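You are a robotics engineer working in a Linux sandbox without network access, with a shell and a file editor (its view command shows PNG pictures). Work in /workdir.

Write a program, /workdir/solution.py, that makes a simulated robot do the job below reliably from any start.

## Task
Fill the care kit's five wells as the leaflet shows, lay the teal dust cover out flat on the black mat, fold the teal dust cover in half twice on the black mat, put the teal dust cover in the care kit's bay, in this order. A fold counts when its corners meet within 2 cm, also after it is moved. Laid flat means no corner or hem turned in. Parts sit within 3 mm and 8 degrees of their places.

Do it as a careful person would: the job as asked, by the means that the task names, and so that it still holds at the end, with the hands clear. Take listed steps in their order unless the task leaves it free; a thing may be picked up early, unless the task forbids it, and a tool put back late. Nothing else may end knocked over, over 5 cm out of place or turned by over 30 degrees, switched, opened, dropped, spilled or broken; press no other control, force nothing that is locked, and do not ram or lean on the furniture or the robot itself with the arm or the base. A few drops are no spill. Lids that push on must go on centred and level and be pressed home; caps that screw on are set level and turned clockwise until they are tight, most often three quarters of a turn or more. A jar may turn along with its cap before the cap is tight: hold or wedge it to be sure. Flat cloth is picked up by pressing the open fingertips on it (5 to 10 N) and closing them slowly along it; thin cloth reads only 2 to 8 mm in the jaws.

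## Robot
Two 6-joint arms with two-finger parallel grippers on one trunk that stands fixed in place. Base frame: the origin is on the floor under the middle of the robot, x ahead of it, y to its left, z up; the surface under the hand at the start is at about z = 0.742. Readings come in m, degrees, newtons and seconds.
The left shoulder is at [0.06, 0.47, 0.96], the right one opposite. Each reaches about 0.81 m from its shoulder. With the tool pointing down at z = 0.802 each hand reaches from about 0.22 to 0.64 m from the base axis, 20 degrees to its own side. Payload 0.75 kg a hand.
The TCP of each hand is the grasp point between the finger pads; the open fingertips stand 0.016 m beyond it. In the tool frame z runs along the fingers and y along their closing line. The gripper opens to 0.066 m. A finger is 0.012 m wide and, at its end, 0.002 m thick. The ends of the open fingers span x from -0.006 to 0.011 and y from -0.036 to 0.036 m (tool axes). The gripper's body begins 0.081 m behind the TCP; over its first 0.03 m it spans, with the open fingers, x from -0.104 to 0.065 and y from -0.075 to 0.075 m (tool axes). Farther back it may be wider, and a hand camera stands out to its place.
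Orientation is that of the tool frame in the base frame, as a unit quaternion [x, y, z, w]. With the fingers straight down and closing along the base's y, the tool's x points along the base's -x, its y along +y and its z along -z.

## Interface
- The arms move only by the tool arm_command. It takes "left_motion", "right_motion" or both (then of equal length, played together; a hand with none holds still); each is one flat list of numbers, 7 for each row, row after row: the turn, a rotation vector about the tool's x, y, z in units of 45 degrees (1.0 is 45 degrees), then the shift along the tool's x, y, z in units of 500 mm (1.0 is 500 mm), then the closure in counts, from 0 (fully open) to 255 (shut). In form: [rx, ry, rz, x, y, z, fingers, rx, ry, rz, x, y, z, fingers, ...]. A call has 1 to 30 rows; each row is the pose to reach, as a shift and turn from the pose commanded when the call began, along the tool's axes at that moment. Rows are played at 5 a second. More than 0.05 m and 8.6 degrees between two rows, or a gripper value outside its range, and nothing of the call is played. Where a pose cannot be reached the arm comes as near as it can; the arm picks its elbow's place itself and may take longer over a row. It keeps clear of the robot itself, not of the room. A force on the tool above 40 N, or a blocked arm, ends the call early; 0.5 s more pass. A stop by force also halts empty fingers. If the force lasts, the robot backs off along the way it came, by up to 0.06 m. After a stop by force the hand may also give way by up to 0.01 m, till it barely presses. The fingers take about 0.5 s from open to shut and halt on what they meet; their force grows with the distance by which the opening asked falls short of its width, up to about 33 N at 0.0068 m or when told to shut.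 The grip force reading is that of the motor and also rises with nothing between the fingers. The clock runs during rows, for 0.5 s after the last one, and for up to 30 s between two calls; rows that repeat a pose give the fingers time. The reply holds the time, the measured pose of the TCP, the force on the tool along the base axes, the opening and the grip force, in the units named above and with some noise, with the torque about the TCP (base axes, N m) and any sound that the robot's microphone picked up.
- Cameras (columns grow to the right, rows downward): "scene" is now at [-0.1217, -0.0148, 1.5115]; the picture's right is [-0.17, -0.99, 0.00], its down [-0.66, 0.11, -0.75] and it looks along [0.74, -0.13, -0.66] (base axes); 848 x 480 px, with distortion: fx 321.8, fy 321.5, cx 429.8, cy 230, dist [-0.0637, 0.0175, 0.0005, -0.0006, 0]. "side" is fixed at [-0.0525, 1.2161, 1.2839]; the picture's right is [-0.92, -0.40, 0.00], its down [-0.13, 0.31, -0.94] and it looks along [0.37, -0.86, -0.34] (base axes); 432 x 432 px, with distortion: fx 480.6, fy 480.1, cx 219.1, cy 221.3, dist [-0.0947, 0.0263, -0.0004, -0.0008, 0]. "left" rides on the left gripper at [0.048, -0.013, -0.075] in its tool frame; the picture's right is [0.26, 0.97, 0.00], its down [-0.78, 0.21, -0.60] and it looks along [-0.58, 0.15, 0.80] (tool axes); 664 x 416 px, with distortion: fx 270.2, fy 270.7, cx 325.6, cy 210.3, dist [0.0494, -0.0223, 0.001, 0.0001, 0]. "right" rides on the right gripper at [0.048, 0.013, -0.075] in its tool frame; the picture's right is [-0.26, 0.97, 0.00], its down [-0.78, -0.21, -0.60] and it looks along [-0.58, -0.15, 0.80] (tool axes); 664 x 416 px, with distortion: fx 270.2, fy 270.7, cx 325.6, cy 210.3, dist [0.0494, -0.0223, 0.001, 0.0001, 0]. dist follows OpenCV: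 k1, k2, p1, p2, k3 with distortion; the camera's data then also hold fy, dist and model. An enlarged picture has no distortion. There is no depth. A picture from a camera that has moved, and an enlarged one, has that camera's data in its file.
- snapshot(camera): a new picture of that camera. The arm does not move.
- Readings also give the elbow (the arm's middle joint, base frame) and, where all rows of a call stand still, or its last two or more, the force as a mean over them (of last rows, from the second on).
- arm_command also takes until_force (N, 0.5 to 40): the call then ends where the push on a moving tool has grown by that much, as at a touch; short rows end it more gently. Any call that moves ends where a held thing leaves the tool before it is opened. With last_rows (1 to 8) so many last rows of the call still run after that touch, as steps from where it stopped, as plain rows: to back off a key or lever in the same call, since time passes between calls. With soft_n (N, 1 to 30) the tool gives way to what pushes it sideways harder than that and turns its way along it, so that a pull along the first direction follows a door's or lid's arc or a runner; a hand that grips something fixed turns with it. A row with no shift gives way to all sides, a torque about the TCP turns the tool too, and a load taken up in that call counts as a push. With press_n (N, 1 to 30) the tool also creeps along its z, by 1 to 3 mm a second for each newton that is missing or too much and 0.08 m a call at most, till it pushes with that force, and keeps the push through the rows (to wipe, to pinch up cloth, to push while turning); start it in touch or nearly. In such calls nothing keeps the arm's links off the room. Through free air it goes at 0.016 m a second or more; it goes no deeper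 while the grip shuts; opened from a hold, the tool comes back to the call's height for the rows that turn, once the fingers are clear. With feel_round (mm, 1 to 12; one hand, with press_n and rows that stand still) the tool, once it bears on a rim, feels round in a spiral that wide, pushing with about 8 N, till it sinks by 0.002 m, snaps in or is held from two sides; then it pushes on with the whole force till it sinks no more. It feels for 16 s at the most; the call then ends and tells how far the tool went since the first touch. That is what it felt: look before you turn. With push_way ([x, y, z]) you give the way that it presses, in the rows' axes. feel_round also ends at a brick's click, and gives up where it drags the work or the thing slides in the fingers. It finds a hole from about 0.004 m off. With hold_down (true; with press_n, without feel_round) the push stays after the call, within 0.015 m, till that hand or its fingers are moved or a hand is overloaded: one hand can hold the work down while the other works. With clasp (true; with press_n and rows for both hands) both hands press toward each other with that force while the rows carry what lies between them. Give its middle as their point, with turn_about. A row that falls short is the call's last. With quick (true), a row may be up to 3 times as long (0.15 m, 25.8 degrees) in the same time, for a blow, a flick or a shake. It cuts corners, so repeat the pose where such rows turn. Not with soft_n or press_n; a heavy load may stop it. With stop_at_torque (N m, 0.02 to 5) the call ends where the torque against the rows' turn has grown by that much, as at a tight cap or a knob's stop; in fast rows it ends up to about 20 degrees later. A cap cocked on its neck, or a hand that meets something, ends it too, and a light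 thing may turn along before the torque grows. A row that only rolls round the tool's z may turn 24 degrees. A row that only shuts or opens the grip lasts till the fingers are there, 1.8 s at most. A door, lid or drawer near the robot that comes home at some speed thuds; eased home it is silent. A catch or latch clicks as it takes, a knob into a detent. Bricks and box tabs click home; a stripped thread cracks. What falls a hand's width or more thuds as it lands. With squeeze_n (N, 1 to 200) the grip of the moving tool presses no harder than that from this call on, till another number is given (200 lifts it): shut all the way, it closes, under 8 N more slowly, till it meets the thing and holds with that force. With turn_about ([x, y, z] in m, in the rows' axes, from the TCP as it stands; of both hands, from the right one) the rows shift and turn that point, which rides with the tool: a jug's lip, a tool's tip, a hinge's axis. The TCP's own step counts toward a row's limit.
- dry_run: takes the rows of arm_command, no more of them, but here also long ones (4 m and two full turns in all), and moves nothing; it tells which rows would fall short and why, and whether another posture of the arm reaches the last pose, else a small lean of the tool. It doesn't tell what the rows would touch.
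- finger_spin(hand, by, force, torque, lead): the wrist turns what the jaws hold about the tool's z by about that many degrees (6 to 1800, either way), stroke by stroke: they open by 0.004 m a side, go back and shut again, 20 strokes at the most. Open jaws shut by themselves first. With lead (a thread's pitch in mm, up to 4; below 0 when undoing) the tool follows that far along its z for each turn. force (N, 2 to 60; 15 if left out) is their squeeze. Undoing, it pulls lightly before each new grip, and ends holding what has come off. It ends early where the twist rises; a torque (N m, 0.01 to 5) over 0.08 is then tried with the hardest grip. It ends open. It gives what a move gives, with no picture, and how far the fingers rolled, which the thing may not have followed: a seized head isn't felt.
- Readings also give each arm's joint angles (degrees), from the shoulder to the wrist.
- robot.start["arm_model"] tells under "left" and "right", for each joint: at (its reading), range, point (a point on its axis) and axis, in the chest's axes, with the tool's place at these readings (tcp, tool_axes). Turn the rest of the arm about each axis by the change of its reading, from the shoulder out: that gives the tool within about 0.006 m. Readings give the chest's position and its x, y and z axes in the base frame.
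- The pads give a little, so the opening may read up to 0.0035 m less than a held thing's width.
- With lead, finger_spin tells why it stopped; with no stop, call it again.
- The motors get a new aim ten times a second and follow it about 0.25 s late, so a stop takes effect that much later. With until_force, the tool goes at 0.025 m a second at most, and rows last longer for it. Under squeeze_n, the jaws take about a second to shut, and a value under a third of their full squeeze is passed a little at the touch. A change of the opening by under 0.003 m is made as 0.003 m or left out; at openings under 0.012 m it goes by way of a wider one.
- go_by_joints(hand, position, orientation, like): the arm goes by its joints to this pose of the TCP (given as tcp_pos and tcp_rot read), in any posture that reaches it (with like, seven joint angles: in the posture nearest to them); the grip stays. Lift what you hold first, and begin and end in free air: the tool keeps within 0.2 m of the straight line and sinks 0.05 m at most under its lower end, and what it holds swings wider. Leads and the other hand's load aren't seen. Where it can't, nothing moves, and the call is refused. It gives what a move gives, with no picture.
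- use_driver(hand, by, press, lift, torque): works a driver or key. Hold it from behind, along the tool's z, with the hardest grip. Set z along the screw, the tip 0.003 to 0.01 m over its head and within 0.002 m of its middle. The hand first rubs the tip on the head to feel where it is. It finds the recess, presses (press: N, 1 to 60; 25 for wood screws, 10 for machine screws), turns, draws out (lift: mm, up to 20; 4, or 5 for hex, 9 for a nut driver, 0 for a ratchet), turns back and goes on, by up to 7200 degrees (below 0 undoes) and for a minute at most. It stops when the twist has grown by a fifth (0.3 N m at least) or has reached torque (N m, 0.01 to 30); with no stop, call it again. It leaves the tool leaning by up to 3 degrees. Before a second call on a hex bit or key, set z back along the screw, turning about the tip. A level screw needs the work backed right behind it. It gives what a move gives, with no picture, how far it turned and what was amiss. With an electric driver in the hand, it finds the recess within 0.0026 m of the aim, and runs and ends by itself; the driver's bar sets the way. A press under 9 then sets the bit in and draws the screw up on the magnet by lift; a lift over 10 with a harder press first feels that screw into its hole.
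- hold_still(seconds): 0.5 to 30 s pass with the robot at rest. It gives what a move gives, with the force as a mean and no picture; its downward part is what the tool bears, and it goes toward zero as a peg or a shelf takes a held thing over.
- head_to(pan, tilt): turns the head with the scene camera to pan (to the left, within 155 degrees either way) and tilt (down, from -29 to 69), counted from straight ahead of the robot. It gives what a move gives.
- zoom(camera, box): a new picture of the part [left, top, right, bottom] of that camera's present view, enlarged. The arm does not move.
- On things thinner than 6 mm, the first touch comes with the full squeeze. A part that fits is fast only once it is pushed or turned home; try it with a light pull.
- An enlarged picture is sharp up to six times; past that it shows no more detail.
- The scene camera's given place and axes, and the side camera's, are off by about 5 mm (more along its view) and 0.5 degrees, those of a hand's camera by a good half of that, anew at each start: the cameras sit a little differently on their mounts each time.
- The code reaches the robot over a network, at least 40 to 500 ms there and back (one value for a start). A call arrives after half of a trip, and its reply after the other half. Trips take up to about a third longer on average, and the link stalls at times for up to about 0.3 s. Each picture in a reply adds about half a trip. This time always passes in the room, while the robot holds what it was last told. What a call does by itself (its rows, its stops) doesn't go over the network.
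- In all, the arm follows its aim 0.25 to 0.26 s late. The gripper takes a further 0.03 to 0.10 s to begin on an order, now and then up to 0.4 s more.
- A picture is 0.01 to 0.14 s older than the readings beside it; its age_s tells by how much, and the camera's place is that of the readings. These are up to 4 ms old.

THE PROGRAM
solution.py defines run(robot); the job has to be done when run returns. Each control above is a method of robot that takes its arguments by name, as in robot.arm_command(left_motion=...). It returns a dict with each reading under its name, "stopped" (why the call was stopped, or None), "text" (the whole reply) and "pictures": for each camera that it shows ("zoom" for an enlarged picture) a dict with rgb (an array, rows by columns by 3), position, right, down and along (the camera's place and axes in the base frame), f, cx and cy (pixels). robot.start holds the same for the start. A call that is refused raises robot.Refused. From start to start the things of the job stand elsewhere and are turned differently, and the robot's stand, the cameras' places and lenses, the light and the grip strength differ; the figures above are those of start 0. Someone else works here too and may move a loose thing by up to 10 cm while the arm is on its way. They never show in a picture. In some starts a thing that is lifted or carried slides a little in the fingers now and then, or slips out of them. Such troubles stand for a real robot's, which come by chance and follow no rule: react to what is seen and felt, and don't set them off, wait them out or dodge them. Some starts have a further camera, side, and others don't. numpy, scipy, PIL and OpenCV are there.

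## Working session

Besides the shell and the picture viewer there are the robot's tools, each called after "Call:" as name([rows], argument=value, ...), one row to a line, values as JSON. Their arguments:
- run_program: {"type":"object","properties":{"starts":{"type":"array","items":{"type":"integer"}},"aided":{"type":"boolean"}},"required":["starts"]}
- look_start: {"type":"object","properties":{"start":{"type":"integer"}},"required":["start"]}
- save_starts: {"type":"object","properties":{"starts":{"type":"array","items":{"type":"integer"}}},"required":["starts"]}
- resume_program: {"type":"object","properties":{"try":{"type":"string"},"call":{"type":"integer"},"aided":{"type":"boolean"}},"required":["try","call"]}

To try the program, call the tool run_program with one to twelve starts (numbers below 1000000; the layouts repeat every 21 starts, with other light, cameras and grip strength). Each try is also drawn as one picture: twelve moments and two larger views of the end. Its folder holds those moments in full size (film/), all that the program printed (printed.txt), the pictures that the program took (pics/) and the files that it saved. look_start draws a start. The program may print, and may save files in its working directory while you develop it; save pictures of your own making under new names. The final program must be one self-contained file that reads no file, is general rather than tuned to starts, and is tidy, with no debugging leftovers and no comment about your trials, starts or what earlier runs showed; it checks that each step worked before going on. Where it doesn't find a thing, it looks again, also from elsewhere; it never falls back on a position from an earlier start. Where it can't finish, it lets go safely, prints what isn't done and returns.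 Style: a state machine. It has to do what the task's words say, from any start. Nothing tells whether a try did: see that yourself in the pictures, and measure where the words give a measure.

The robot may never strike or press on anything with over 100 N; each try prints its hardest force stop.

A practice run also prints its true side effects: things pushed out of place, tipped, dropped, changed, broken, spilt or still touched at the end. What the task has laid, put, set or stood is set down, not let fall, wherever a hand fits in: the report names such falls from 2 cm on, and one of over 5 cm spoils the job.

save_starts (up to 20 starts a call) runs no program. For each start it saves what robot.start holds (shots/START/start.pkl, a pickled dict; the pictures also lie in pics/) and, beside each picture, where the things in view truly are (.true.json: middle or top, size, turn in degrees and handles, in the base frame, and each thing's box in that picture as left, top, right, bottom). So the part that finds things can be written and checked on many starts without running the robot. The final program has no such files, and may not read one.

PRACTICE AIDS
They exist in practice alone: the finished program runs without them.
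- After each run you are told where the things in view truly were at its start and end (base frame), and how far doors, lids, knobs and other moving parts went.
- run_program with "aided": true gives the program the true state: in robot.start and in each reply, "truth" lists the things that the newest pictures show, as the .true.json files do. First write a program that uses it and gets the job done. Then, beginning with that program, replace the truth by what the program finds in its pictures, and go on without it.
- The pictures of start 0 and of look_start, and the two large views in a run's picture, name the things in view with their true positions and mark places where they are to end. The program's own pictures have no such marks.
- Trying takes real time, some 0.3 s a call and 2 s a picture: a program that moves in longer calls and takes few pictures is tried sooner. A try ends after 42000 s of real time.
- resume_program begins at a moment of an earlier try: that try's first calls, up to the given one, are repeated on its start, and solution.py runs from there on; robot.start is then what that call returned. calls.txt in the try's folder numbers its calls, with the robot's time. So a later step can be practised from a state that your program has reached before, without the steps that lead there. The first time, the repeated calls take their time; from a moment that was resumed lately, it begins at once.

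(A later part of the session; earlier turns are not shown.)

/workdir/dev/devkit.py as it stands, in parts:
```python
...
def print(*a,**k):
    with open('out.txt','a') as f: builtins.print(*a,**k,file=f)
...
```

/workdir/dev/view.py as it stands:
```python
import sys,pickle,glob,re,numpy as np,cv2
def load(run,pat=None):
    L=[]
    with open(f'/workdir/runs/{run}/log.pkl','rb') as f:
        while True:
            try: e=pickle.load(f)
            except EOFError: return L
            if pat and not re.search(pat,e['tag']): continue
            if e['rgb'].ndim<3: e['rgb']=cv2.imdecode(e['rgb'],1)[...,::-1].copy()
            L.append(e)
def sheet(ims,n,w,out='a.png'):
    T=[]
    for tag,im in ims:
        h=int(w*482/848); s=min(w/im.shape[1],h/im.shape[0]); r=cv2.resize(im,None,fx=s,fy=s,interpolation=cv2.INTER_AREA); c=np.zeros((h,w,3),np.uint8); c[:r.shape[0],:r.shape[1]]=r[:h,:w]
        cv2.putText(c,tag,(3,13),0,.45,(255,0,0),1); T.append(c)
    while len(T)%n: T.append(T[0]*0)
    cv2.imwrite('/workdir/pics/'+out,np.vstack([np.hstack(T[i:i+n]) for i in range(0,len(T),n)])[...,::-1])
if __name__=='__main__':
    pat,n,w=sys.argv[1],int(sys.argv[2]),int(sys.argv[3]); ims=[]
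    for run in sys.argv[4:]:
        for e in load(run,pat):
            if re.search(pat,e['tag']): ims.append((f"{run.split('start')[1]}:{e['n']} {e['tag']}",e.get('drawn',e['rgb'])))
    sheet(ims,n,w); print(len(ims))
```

```bash
cd /workdir/dev; grep -n "def trail_path" -A42 ../runs/123_start6/solution.py | grep -v hook | cut -c1-170; grep -n "^INTO_BAY\|^SPINE_IN_BAY" ../runs/123_start6/solution.py; for r in 123 134 136; do for d in ../runs/${r}_start*; do echo -n "$(basename $d): "; grep -h "^F spine\|^F bay\|^F regripped" $d/out.txt | sed 's/\[\[.*\]\]//' | tr '\n' ' ' | sed 's/  */ /g'; echo; done; done | grep spine
```

```text
2422:    def trail_path(self, plan):
2423-        """Poses that lead the packet by this pinch on its spine low over the rim and squarely into the bay."""
2424-        end, start, out, paths = self.kit.bay + SPINE_IN_BAY, plan.shut(), way(self.spine_way()), []
2425-        shares = np.linspace(0, 1, 25)[:, None]
2426-        for swerve in np.arange(0.0, 0.13, 0.01):
2427-            knots = start, start + 0.09 * out, end + [swerve, 0.5 * (start[1] - end[1])], end
2428-            spots = sum(math.comb(3, k) * shares ** k * (1 - shares) ** (3 - k) * knot for k, knot in enumerate(knots))
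2429-            tail, turns = start - TRAIL * out, []
2430-            for spot in spots:
2431-                tail = spot - TRAIL * unit(spot - tail)
2432-                turns.append(wrap(heading(spot - tail) - heading(out)))
2433-            paths.append((abs(wrap(heading(out) + turns[-1] + 97)), swerve, spots, turns))
2434-        *_, spots, turns = min(paths)
2436-        turns = np.array(turns) * wrap(-90 - heading(out)) / turns[-1]
2437-        heights = np.minimum(np.interp(spots[:, 1] - self.kit.bay[1], *INTO_BAY), 0.02 + 0.8 * length(spots - start))
2438-        return [leaned(self.rig["right"], at(spot, MAT_Z + height),
2439-                       rot([math.radians(BAY_LEAN) * max(0.0, 2 * share - 1), 0, 0])
2440-                       @ attitude(plan.azimuth + turn, plan.tilt * max(0.0, 1 - 2 * share)), 0.58)
2441-                for spot, height, turn, share in zip(spots, heights, turns, shares[:, 0])]
2442-
2443-    def squaring(self, end):
2444-        """How far along x the packet's way has to end from this pose, for its tail to come in squarely behind the hand."""
2445-        tip, (x, y) = self.rig["right"].tip, self.kit.bay
2446-        cloth = find_cloth(self.rig.enlarge(at([[x + a, y + b] for a in (-0.2, 0.2) for b in (-0.02, 0.28)], MAT_Z)), MAT_Z + 0.02)
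2447-        tail = [] if cloth is None else cloth.grid.xy[cloth.mask & (cloth.grid.xy[..., 1] > tip[1] + 0.13)]
2448-        if len(tail) < 1000:
2449-            return 0.0
2450-        goal = np.clip(tip[0] + 0.9 * (tail[:, 0].mean() - tip[0]), x - 0.06, x + 0.05)
2452-        return goal - (end[0] + end[1] @ TIP)[0]
2453-
2454-    def stow(self):
2455-        """The right hand takes the packet by its spine and trails it into the bay, so that the corners stay stacked."""
2456-        rig = self.rig
2457-        self.park()
2459-        self.see_kit()
2460-        travel(rig, {"right": self.spine.pose(0.045)}, self.blocks, self.spine.opening)
2461-        self.spine.point = self.spine.point - 0.002 * way(self.spine_way())
2462-        for self.spine.opening in (0.056, 0.06, 0.064):
2463-            if self.grip_spine(self.spine, REGRIP):
2464-                break
1693:INTO_BAY = (-0.096, -0.092, -0.08, -0.04, 0.17, 0.3), (0.016, 0.04, 0.056, 0.075, 0.075, 0.035)
1694:SPINE_IN_BAY, TRAIL = np.array([-0.01, -0.096]), 0.18
123_start0: F spine w 4.2 tip [-10, 8, 10] F spine w 11.3 tip [-5, 3, 7] F regripped GAP 25 plan 18 top 21 F bay GAP 14 plan 11 top 36 from bay [-105, 65] 
123_start1: F spine w 3.4 tip [-10, 9, 11] F spine w 9.8 tip [-5, 4, 7] F regripped GAP 8 plan 7 top 21 F bay GAP 12 plan 10 top 32 from bay [-106, 71] 
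123_start10: F spine w 4.1 tip [-12, 5, 13] F spine w 10.2 tip [-8, -1, 7] F regripped GAP 15 plan 13 top 22 F bay GAP 27 plan 26 top 34 from bay [53, 100] 
123_start13: F spine w 3.1 tip [-11, 10, 12] F spine w 3.9 tip [-7, 5, 5] F regripped GAP 29 plan 27 top 33 F bay GAP 32 plan 31 top 46 from bay [-96, 56] 
123_start15: F spine w 3.9 tip [-10, 8, 11] F spine w 10.4 tip [-4, 3, 6] F regripped GAP 11 plan 9 top 20 F bay GAP 13 plan 11 top 37 from bay [-94, 78] 
123_start3: F spine w 5.1 tip [-12, 3, 14] F spine w 10.3 tip [-8, -2, 6] F regripped GAP 16 plan 16 top 20 F bay GAP 38 plan 38 top 21 from bay [65, 103] 
123_start4: F spine w 3.5 tip [-13, 6, 15] F spine w 3.8 tip [-7, -1, 9] F regripped GAP 16 plan 16 top 36 F bay GAP 23 plan 23 top 24 from bay [46, 102] 
123_start5: F spine w 4.6 tip [-13, 6, 12] F spine w 11.2 tip [-8, -1, 6] F regripped GAP 16 plan 16 top 19 F bay GAP 24 plan 24 top 30 from bay [44, 99] 
123_start6: F spine w 3.5 tip [-10, 8, 11] F spine w 8.2 tip [-4, 2, 7] F regripped GAP 23 plan 22 top 27 F bay GAP 31 plan 30 top 45 from bay [-115, 62] 
123_start7: F spine w 4.3 tip [-12, 5, 14] F spine w 9.0 tip [-9, -3, 5] F regripped GAP 8 plan 8 top 22 F bay GAP 16 plan 16 top 28 from bay [54, 99] 
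123_start8: F spine w 4.3 tip [-9, 9, 11] F spine w 10.9 tip [-4, 2, 7] F regripped GAP 15 plan 15 top 20 F bay GAP 19 plan 19 top 31 from bay [-101, 74] 
123_start9: F spine w 5.0 tip [-10, 9, 13] F spine w 4.7 tip [-6, 3, 6] F regripped GAP 16 plan 13 top 27 F bay GAP 20 plan 17 top 33 from bay [-97, 81] 
134_start0: F spine w 4.2 tip [-10, 8, 11] F spine w 4.2 tip [-3, 2, 9] F regripped GAP 20 plan 14 top 39 F bay GAP 22 plan 16 top 40 from bay [-109, 69] F spine w 5.9 tip [-10, 9, 12] F spine w 9.7 tip [-5, 3, 7] F regripped GAP 12 plan 12 top 21 F bay GAP 16 plan 16 top 29 from bay [-77, 91] 
134_start1: F spine w 2.9 tip [-11, 9, 12] 
134_start10: F spine w 4.4 tip [-11, 5, 14] F spine w 8.2 tip [-8, -1, 7] F regripped GAP 11 plan 6 top 23 F bay GAP 15 plan 11 top 25 from bay [46, 105] 
134_start11: F spine w 3.9 tip [-13, 5, 14] F spine w 9.7 tip [-9, -2, 7] F regripped GAP 15 plan 14 top 21 F bay GAP 23 plan 22 top 30 from bay [40, 104] F spine w 3.6 tip [-13, 4, 13] F spine w 9.5 tip [-9, -2, 7] F regripped GAP 10 plan 8 top 21 F bay GAP 24 plan 23 top 28 from bay [50, 101] 
134_start15: F spine w 3.1 tip [-10, 8, 10] F spine w 6.2 tip [-6, 4, 6] F regripped GAP 14 plan 14 top 23 F bay GAP 19 plan 18 top 36 from bay [-96, 81] 
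134_start2: F spine w 4.5 tip [-13, 3, 16] F spine w 12.5 tip [-12, -4, 6] F regripped GAP 17 plan 15 top 24 F bay GAP 27 plan 25 top 28 from bay [44, 108] 
134_start3: F spine w 4.1 tip [-11, 4, 11] 
134_start4: F spine w 4.1 tip [-12, 5, 15] 
134_start5: F spine w 5.3 tip [-12, 4, 12] F spine w 3.8 tip [-12, 5, 13] 
134_start6: F spine w 3.8 tip [-10, 10, 12] F spine w 10.1 tip [-3, 1, 7] F regripped GAP 11 plan 10 top 23 F bay GAP 35 plan 35 top 36 from bay [-78, 96] 
134_start8: F spine w 4.3 tip [-10, 8, 11] F spine w 9.6 tip [-3, 1, 7] F regripped GAP 13 plan 13 top 23 F bay GAP 39 plan 39 top 39 from bay [-73, 99] 
136_start12: F spine w 8.1 tip [-12, 3, 12] F spine w 11.4 tip [-10, -2, 6] F regripped GAP 13 plan 13 top 20 F bay GAP 17 plan 16 top 36 from bay [51, 96] 
136_start16: F spine w 4.3 tip [-13, 5, 12] F spine w 10.3 tip [-11, -1, 6] F regripped GAP 15 plan 14 top 22 F bay GAP 14 plan 12 top 43 from bay [23, 92] 
136_start18: F spine w 3.8 tip [-11, 3, 13] F spine w 8.0 tip [-9, -2, 7] F regripped GAP 34 plan 33 top 35 F bay GAP 51 plan 51 top 40 from bay [29, 90] 
136_start3: F spine w 3.2 tip [-12, 3, 12] F spine w 11.3 tip [-8, -2, 6] F regripped GAP 29 plan 27 top 33 F bay GAP 33 plan 31 top 35 from bay [59, 86] 
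136_start6: F spine w 4.4 tip [-9, 9, 14] F spine w 3.4 tip [-4, 1, 7] F regripped GAP 40 plan 40 top 32 F bay GAP 79 plan 79 top 43 from bay [-88, 86] 
```

```bash
cd /workdir/dev; cat st.py; grep -n "stack" -A14 hooksm.py | head -50
```

```text
import sys,glob,re,numpy as np
for d in [d for r in sys.argv[1:] for d in sorted(glob.glob('/workdir/runs/%s_*'%r),key=lambda d:int(d.split('start')[1]))]:
    s=int(d.split('start')[1]); o=[0,1,3,2] if s%21 in(0,1,6,8,9,13,15,17,19) else [2,3,1,0]; v=''; R={}
    for l in open(d+'/out.txt'):
        if l.startswith('F VARIANT'): v=l[10:].strip()
        m=re.match(r'F (mat|regripped|bay) +(\[\[.*?\]\]) GAP (\d+) plan (\d+) top (\d+)(.*)',l)
        if m:
            R[m[1]]=np.array(eval(m[2]))[o]; f=lambda a:' '.join('%3d'%x for x in a)
            if m[1]=='mat': g=m[3]+'/'+m[4]
            if m[1]=='bay': print('%2d %-20s mat %5s al %s ac %s | d al %s ac %s | z %s bay %s/%s top %s%s'%(s,v,g,f(R['mat'][:,0]),f(R['mat'][:,1]),f((R['bay']-R['mat'])[:,0]),f((R['bay']-R['mat'])[:,1]),f(R['bay'][[0,3],2]),m[3],m[4],m[5],m[6].replace('from bay ','')))
58:    elif kind=='stack':
59-        tag=a[1]; job.second=False
60-        if tag in('laid','handed','regripped'): rig.look('scene')
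61-        if tag=='half': keep(job,rig.enlarge(around(rig['right'].tip+[0,.08,0],.14,.16,(MAT_Z,.87))),tag,**ctx(job))
62-        if 0: m=at(job.spine.point-.09*way(job.spine_way()),MAT_Z); keep(job,rig.enlarge(around(m,.15,.15,(MAT_Z,))),tag,**ctx(job))
63-        C=four(job); c=C.mean(0); gap=length(C[:,None]-C[None]).max(); plan=length(C[:,None,:2]-C[None,:,:2]).max()
64-        e=way(job.spine_way() if tag not in('laid','bay','half','tidy') else -90); R=C-at(c,MAT_Z); R=np.c_[R[:,:2]@e,R[:,:2]@normal_of(e),R[:,2]]
65-        print('F %-8s'%tag,I(R),'GAP %.0f plan %.0f top %.0f'%(gap*1e3,plan*1e3,(rig.robot.thing('cover')['top_z']-MAT_Z)*1e3),'' if tag not in('laid','bay') else 'from bay %s'%I(c[:2]-job.kit.bay))
66:        if gap<.08 and tag in('bay',): keep(job,rig.enlarge(around(c,.06,.09,(MAT_Z,))),'stack'+tag,**ctx(job))
67-    elif kind=='close':
68-        if a[1]: keep(job,a[1],'wide',bay=job.kit.bay,**ctx(job))
69:        keep(job,a[2],'close' if a[1] else 'stackmat',bay=job.kit.bay,**ctx(job)); print('F seen %.0f'%(a[3]*1e3))
70-    elif kind=='ends': pass
71-    elif kind=='endsx':
72-        _,hem,out=a; C=four(job)
73-        for sgn in(-1,1):
74-            spot=hem+sgn*.19*normal_of(out); cam=rig.enlarge(at([spot+p*normal_of(out)+q*out for p in(-.06,.06) for q in(-.06,.04)],MAT_Z)); keep(job,cam,'end',hem=hem,out=out,sgn=sgn,**ctx(job))
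75-            print('F end',sgn,I([hem_band(cam,hem+sgn*d*normal_of(out),out)[1] for d in(.16,.19)]))
76-    elif kind=='stroke':
77-        _,S,tag=a
78-        for n,s in S.items():
79-            if tag=='down': print('  STROKE',n,s.corner,'out %.0f az %.0f tilt %d steep %.0f'%(heading(s.out),s.azimuth,s.tilt,np.degrees(s.steepest)))
80-            if tag in('over','down'): keep(job,rig.look(n),'scoop'+tag)
81-            if tag=='shut': keep(job,rig.look(n),'scoop'); print('    shut tip',I(rig[n].tip-at(s.pin,MAT_Z)),'w %.1f'%(rig[n].opening*1e3))
82-    elif kind=='see':
83-        _,cam,tag=a; keep(job,cam,tag,**ctx(job)); print('SEE',tag,rig.robot.n,corners_txt(rig.robot),'area',job.cloth and round(job.cloth.area,4))
```

```bash
cd /workdir/dev; python3 view.py '^bay|close' 6 330 136_start12 136_start16 136_start3 134_start10 134_start11 134_start2 134_start0 134_start6 134_start8 134_start15 2>&1 | tail -2
```

```text
24
```

View /workdir/pics/a.png

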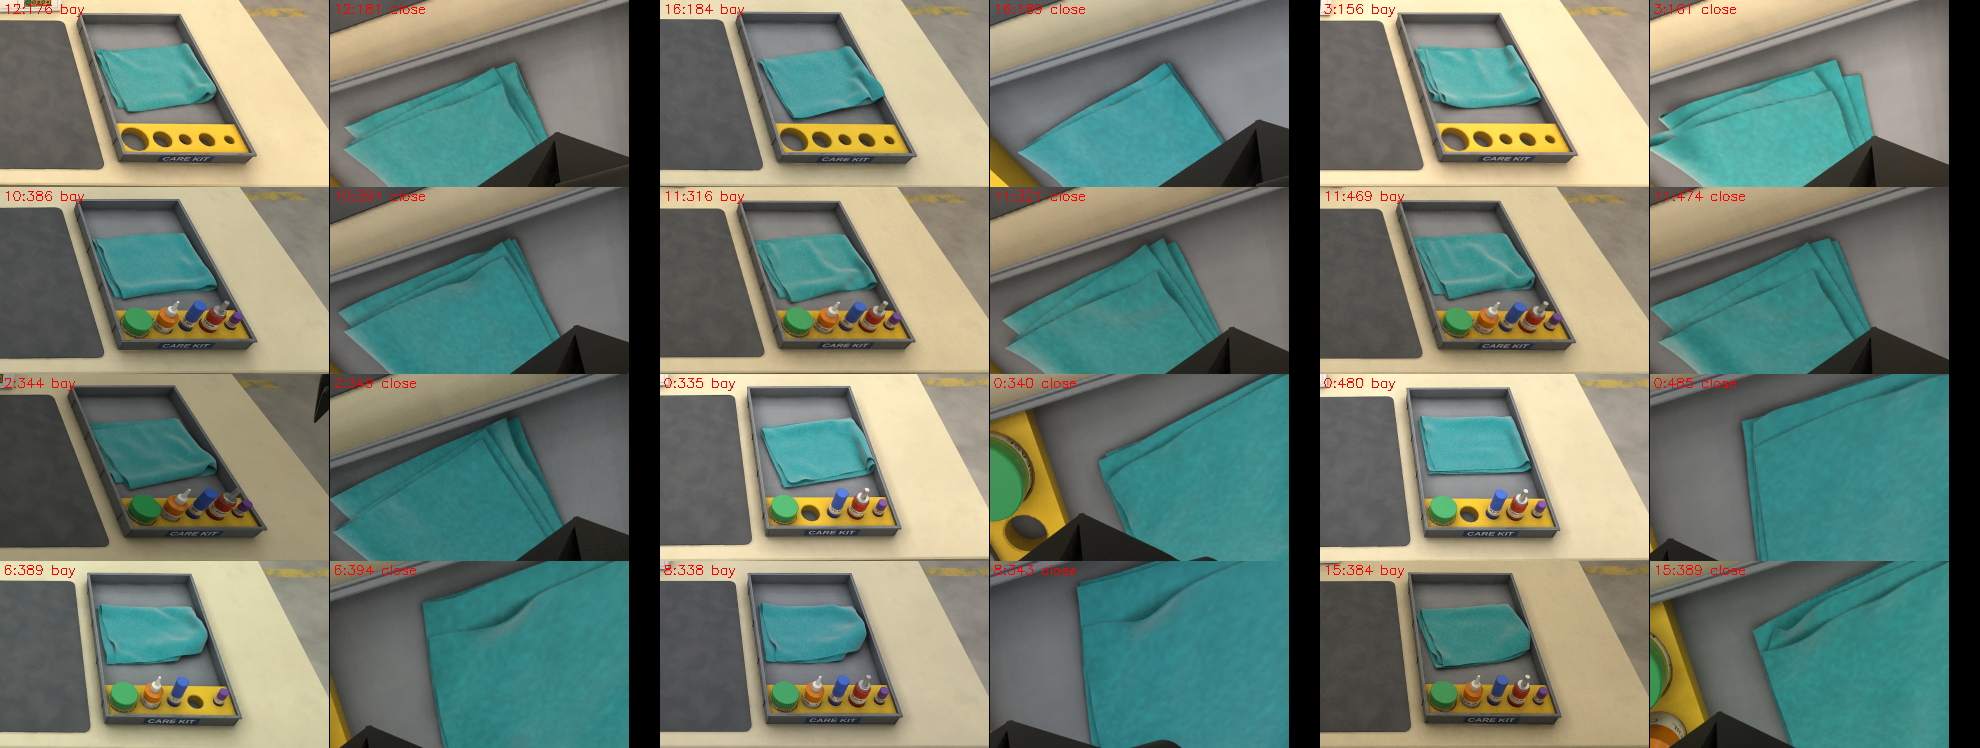

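```bash
cd /workdir/dev; cat > rg.py <<'E'
import sys,glob,re,numpy as np
for cpos in (0,1):
  print('c>0' if cpos else 'c<0')
  for d in [d for r in sys.argv[1:] for d in sorted(glob.glob('/workdir/runs/%s_*'%r),key=lambda d:int(d.split('start')[1]))]:
    s=int(d.split('start')[1]); cp=s%21 in(0,1,6,8,9,13,15,17,19); o=[0,1,3,2] if cp else [2,3,1,0]; R={}
    if cp!=cpos: continue
    f=lambda a:' '.join('%3d'%x for x in a)
    for l in open(d+'/out.txt'):
        m=re.match(r'F (ridge|ridge2|strip|laid2) +\S+ (\[.*?\]) \S+ (\[.*?\])',l)
        if m:
            k=m[1]
            if k=='ridge': R={}
            if k=='strip' and 'strip0' not in R: k='strip0'
            R[k]=(np.array(eval(m[2]))[o],abs(np.array(eval(m[3])))[o])
        m=re.match(r'F (mat) +(\[\[.*?\]\]) GAP (\d+) plan (\d+)',l)
        if m and 'ridge2' in R:
            M=np.array(eval(m[2]))[o]; z=lambda a:a-a.mean()
            print('%s %2d | AL strip0 %s bared %s r2 %s mat %s | AC strip0 %s r2 %s mat %s | %s'%(d[14:17],s,f(-z(R['strip0'][1])),f(-z(R['strip'][1])),f(-z(R['ridge2'][1])),f(M[:,0]),f(z(R['strip0'][0])*(-1 if cp else 1)),f(z(R['ridge2'][0])),f(M[:,1]),m[4]))
E
python3 rg.py 122 123 134 136
```

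```text
c<0
122  3 | AL strip0   4  -2   0  -2 bared   6  -3  -3   0 r2   6  -1  -3   0 mat   3  -4  -3   4 | AC strip0  -1   0   0   1 r2  -2   2   1  -2 mat  -5  -1   1   4 | 9
122 10 | AL strip0   2   1  -2  -2 bared   3   0  -3   1 r2   1  -2  -1   2 mat   0  -1  -3   4 | AC strip0  -1  -1   0   2 r2  -4   2   3   0 mat  -2   9  -4  -3 | 13
122 16 | AL strip0   0   0  -3   2 bared   0  -1  -3   5 r2  -1   0  -3   6 mat  -2  -3  -3   8 | AC strip0   0   0   0   0 r2   0   5   0  -3 mat  -2  -4   3   3 | 14
122 18 | AL strip0  -1   3  -3   1 bared  -3   0  -1   5 r2  -4  -2   0   7 mat   1   5  -1  -5 | AC strip0   0   0  -2   2 r2  -6   0   3   3 mat  -2 -15  10   6 | 26
123  3 | AL strip0   0   2  -3   1 bared   0   0  -3   5 r2  -1  -2  -2   5 mat  -2  -5  -2   9 | AC strip0   1  -1  -1   1 r2   0   0   0  -1 mat   0  -4   1   3 | 16
123  4 | AL strip0   5  -3  -1  -1 bared   7  -4  -4   1 r2   5  -3  -3   1 mat   2  -3  -5   6 | AC strip0   1  -1   0   0 r2   0   1   2  -3 mat   0   5  -2  -2 | 11
123  5 | AL strip0   2  -2  -4   4 bared   3  -4  -6   6 r2   2  -4  -4   7 mat   3  -4  -6   7 | AC strip0   1  -1  -1   1 r2  -1   1   1   0 mat   3   5  -4  -4 | 14
123  7 | AL strip0   0   1   0   0 bared   0  -1  -1   3 r2  -1  -2   0   3 mat   0  -2  -1   4 | AC strip0   1   0  -2   0 r2  -5   0   3   1 mat  -1   4  -2  -1 | 8
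123 10 | AL strip0   3  -1   0  -3 bared   7  -2  -3  -2 r2   4  -2  -1  -1 mat   2  -3  -3   4 | AC strip0   2   0  -2   0 r2  -4   0   4   0 mat  -1   3  -2  -1 | 8
134  2 | AL strip0  -5   5  -6   6 bared  -3  -1  -8  12 r2  -4  -4  -5  13 mat  -3  -3  -2   8 | AC strip0   0   2 -19  15 r2 -12  -2   3  10 mat  -5  -3   2   5 | 15
134  3 | AL strip0  25  -9  -6  -8 bared  25  -9  -8  -6 r2  25  -8  -9  -7 mat  24  -9  -9  -5 | AC strip0  -3   0   1   2 r2  -3   7  -1  -3 mat  -8   5   0   2 | 36
134  4 | AL strip0   6  -3  -1  -2 bared   7  -3  -3  -1 r2   6  -2  -2  -1 mat   4  -4  -4   4 | AC strip0   0   0   0   1 r2  -6   4   3  -1 mat  -3   6  -3   0 | 11
134  5 | AL strip0   6   0  -2  -4 bared   8  -1  -5  -1 r2   8  -3  -4   0 mat   6  -2  -6   3 | AC strip0   0  -1   0   1 r2  -3   0   3   0 mat  -1   4  -4   0 | 13
134  5 | AL strip0   8  -4  -3  -1 bared  10  -5  -6   1 r2   9  -5  -5   1 mat   9  -6  -6   3 | AC strip0  -2   0   1   1 r2  -6   1   5   0 mat  -4   7  -1  -2 | 18
134 10 | AL strip0   1  -1   0   0 bared   1  -4   0   3 r2  -1  -3   1   3 mat   1  -2  -2   3 | AC strip0   0  -1  -1   2 r2  -5   1   0   2 mat  -1   5  -2  -2 | 9
134 11 | AL strip0   1   0   0   0 bared   4  -1  -3   0 r2   2  -2  -1   1 mat   0  -5  -3   8 | AC strip0   1   0  -2   1 r2  -5   0   3   1 mat  -3  -2   1   4 | 14
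134 11 | AL strip0   1  -3   0   2 bared   0  -4  -1   4 r2   0  -2   0   3 mat   2  -3  -2   4 | AC strip0   3   0  -2   0 r2  -5   0   3   2 mat   1   0  -1   0 | 7
136  3 | AL strip0  -8  11 -10   6 bared  -9   8 -11  12 r2  -4   0  -7  12 mat   0  -7  -6  13 | AC strip0  -6   4  -9  10 r2  -4   1  -3   5 mat  -6  -8   2  11 | 27
136 12 | AL strip0   1   1  -2  -1 bared   1  -2  -5   6 r2   0  -1  -3   4 mat  -2  -4  -1   7 | AC strip0   2   0   0   0 r2   0   5   0  -6 mat  -3  -4   4   3 | 13
136 16 | AL strip0   0   0  -2   2 bared   0  -1  -2   4 r2   1   0  -4   3 mat   0  -6  -3   9 | AC strip0   0  -1   1   1 r2   6  13  -7 -12 mat   1  -1   2  -2 | 15
136 18 | AL strip0   2  -1   3  -3 bared   4  -1   1  -4 r2   4  -2  -5   3 mat   6   1   4 -11 | AC strip0   9   2   1 -14 r2   6   4  -4  -6 mat  -3  10   6 -13 | 26
c>0
122  0 | AL strip0   7  -7   3  -3 bared   7  -7   3  -3 r2  18  -3  -2 -11 mat  32  -8  -8 -16 | AC strip0   1   0 -17  14 r2   0   0  17 -16 mat  -7  -8 -10  24 | 58
122  6 | AL strip0  -3   0  -1   4 bared  -2  -3  -2   7 r2   0  -3  -3   7 mat   1  -4  -1   4 | AC strip0   0   0   0  -1 r2  -4  -1   4   1 mat   2  -2   0  -1 | 8
122  9 | AL strip0   0   0   0   0 bared   1  -1  -3   3 r2   1   0  -2   2 mat   1  -2  -2   4 | AC strip0   0   1   1  -1 r2  -2   1   1   0 mat   0   0   0   0 | 6
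122 13 | AL strip0  -2   3  -1   0 bared  -1   0  -3   3 r2   0   0  -1   1 mat   0   0  -2   2 | AC strip0  -1   0   1   0 r2  -8  -3   8   4 mat   0  -3   3   1 | 6
122 15 | AL strip0   0   0   1   0 bared   0  -3   0   2 r2   0  -3   2   2 mat   2  -4  -2   5 | AC strip0  -1   0   2  -1 r2  -2   1   1   0 mat  -1  -2   5  -2 | 10
122 17 | AL strip0   5  -7   7  -4 bared   5  -7   7  -4 r2   9  -2  -3  -2 mat  19  -4  -3 -12 | AC strip0  -4   0 -16  20 r2   6   2  14 -22 mat  -5 -16 -10  30 | 47
123  0 | AL strip0  -3  -4   8   0 bared  -2  -7   9   0 r2  -2  -5   8   0 mat  -1  -4   4   1 | AC strip0  -4  -2  11  -4 r2   0   3  -8   6 mat  -3  -6  10  -1 | 18
123  1 | AL strip0   0  -1   1   1 bared   0  -3   0   3 r2   2   0  -3   1 mat   0  -2  -1   3 | AC strip0   0   0   0   0 r2  -3   3   2  -2 mat   1  -2   2  -1 | 5
123  6 | AL strip0  -1   0  -2   3 bared  -1  -2  -4   7 r2   0  -3  -4   7 mat   1  -3   0   2 | AC strip0  -1   0   0   0 r2   0   0   1  -2 mat   0  -2   2   1 | 6
123  8 | AL strip0   2  -6   7  -2 bared   2  -6   7  -2 r2   6  -2  -1  -3 mat   4  -5  -2   3 | AC strip0  -3  -3  -5  13 r2   4   6   3 -14 mat  -4  -7   6   5 | 15
123  9 | AL strip0   0   0   0   0 bared   0  -2  -1   4 r2   2   0  -3   1 mat   3  -4  -3   4 | AC strip0   0   0   1  -2 r2  -2   0   2   0 mat   1   2   1  -4 | 9
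123 13 | AL strip0   0  -4   4   0 bared   1  -5   2   2 r2   4  -1   0  -1 mat   9  -5  -4   0 | AC strip0  -3   0   3  -1 r2   1   3  -2  -2 mat  -7  -8  11   4 | 22
123 15 | AL strip0   0  -3   3   0 bared   3  -3   0   1 r2   1  -1   0   0 mat   2  -3  -1   2 | AC strip0   0   0   1   0 r2  -1   7  -2  -4 mat   0  -2   2   0 | 5
134  0 | AL strip0   2  -2   3  -2 bared   3  -3   2  -3 r2   7   0  -3  -2 mat   4  -1  -3   0 | AC strip0  -5  -2  -4  13 r2   1   1   6 -10 mat   0  -7   1   6 | 13
134  0 | AL strip0   0   2  -3   1 bared   0   1  -4   4 r2   1   0  -5   2 mat   0   1   0   0 | AC strip0   2   0  -1   0 r2   1   3   0  -4 mat   8   0  -5  -2 | 12
134  1 | AL strip0   0   0  -1   1 bared  -1  -2  -2   5 r2   1  -1  -4   4 mat  -5  -6  -6  16 | AC strip0   0   0   0  -1 r2  -5   0   1   3 mat  12   5   0 -18 | 36
134  6 | AL strip0   0  -2   3   0 bared   1  -3   2   0 r2   1  -1   0   0 mat   1  -2  -2   4 | AC strip0   0  -1   1   0 r2  -5   3   2   0 mat   3  -3   2  -1 | 7
134  8 | AL strip0   1  -2   1   0 bared   3  -3   0   0 r2   3  -1  -1   0 mat   1  -2  -2   4 | AC strip0  -3  -4  -3  11 r2  -7   0  11  -4 mat   0  -7   2   5 | 13
134 15 | AL strip0  -1   3  -3   1 bared  -1   0  -4   5 r2  -1  -1  -2   6 mat   0   2  -5   3 | AC strip0   0   0   0   0 r2  -1  -1   6  -2 mat  -1   8  -5  -3 | 14
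136  6 | AL strip0  -2   0  -2   3 bared  -3  -2  -2   7 r2  -2  -3  -1   8 mat   2  -5  -1   3 | AC strip0  -2   2   1  -1 r2  -8  -6   8   5 mat  -9  -4   7   6 | 17
```

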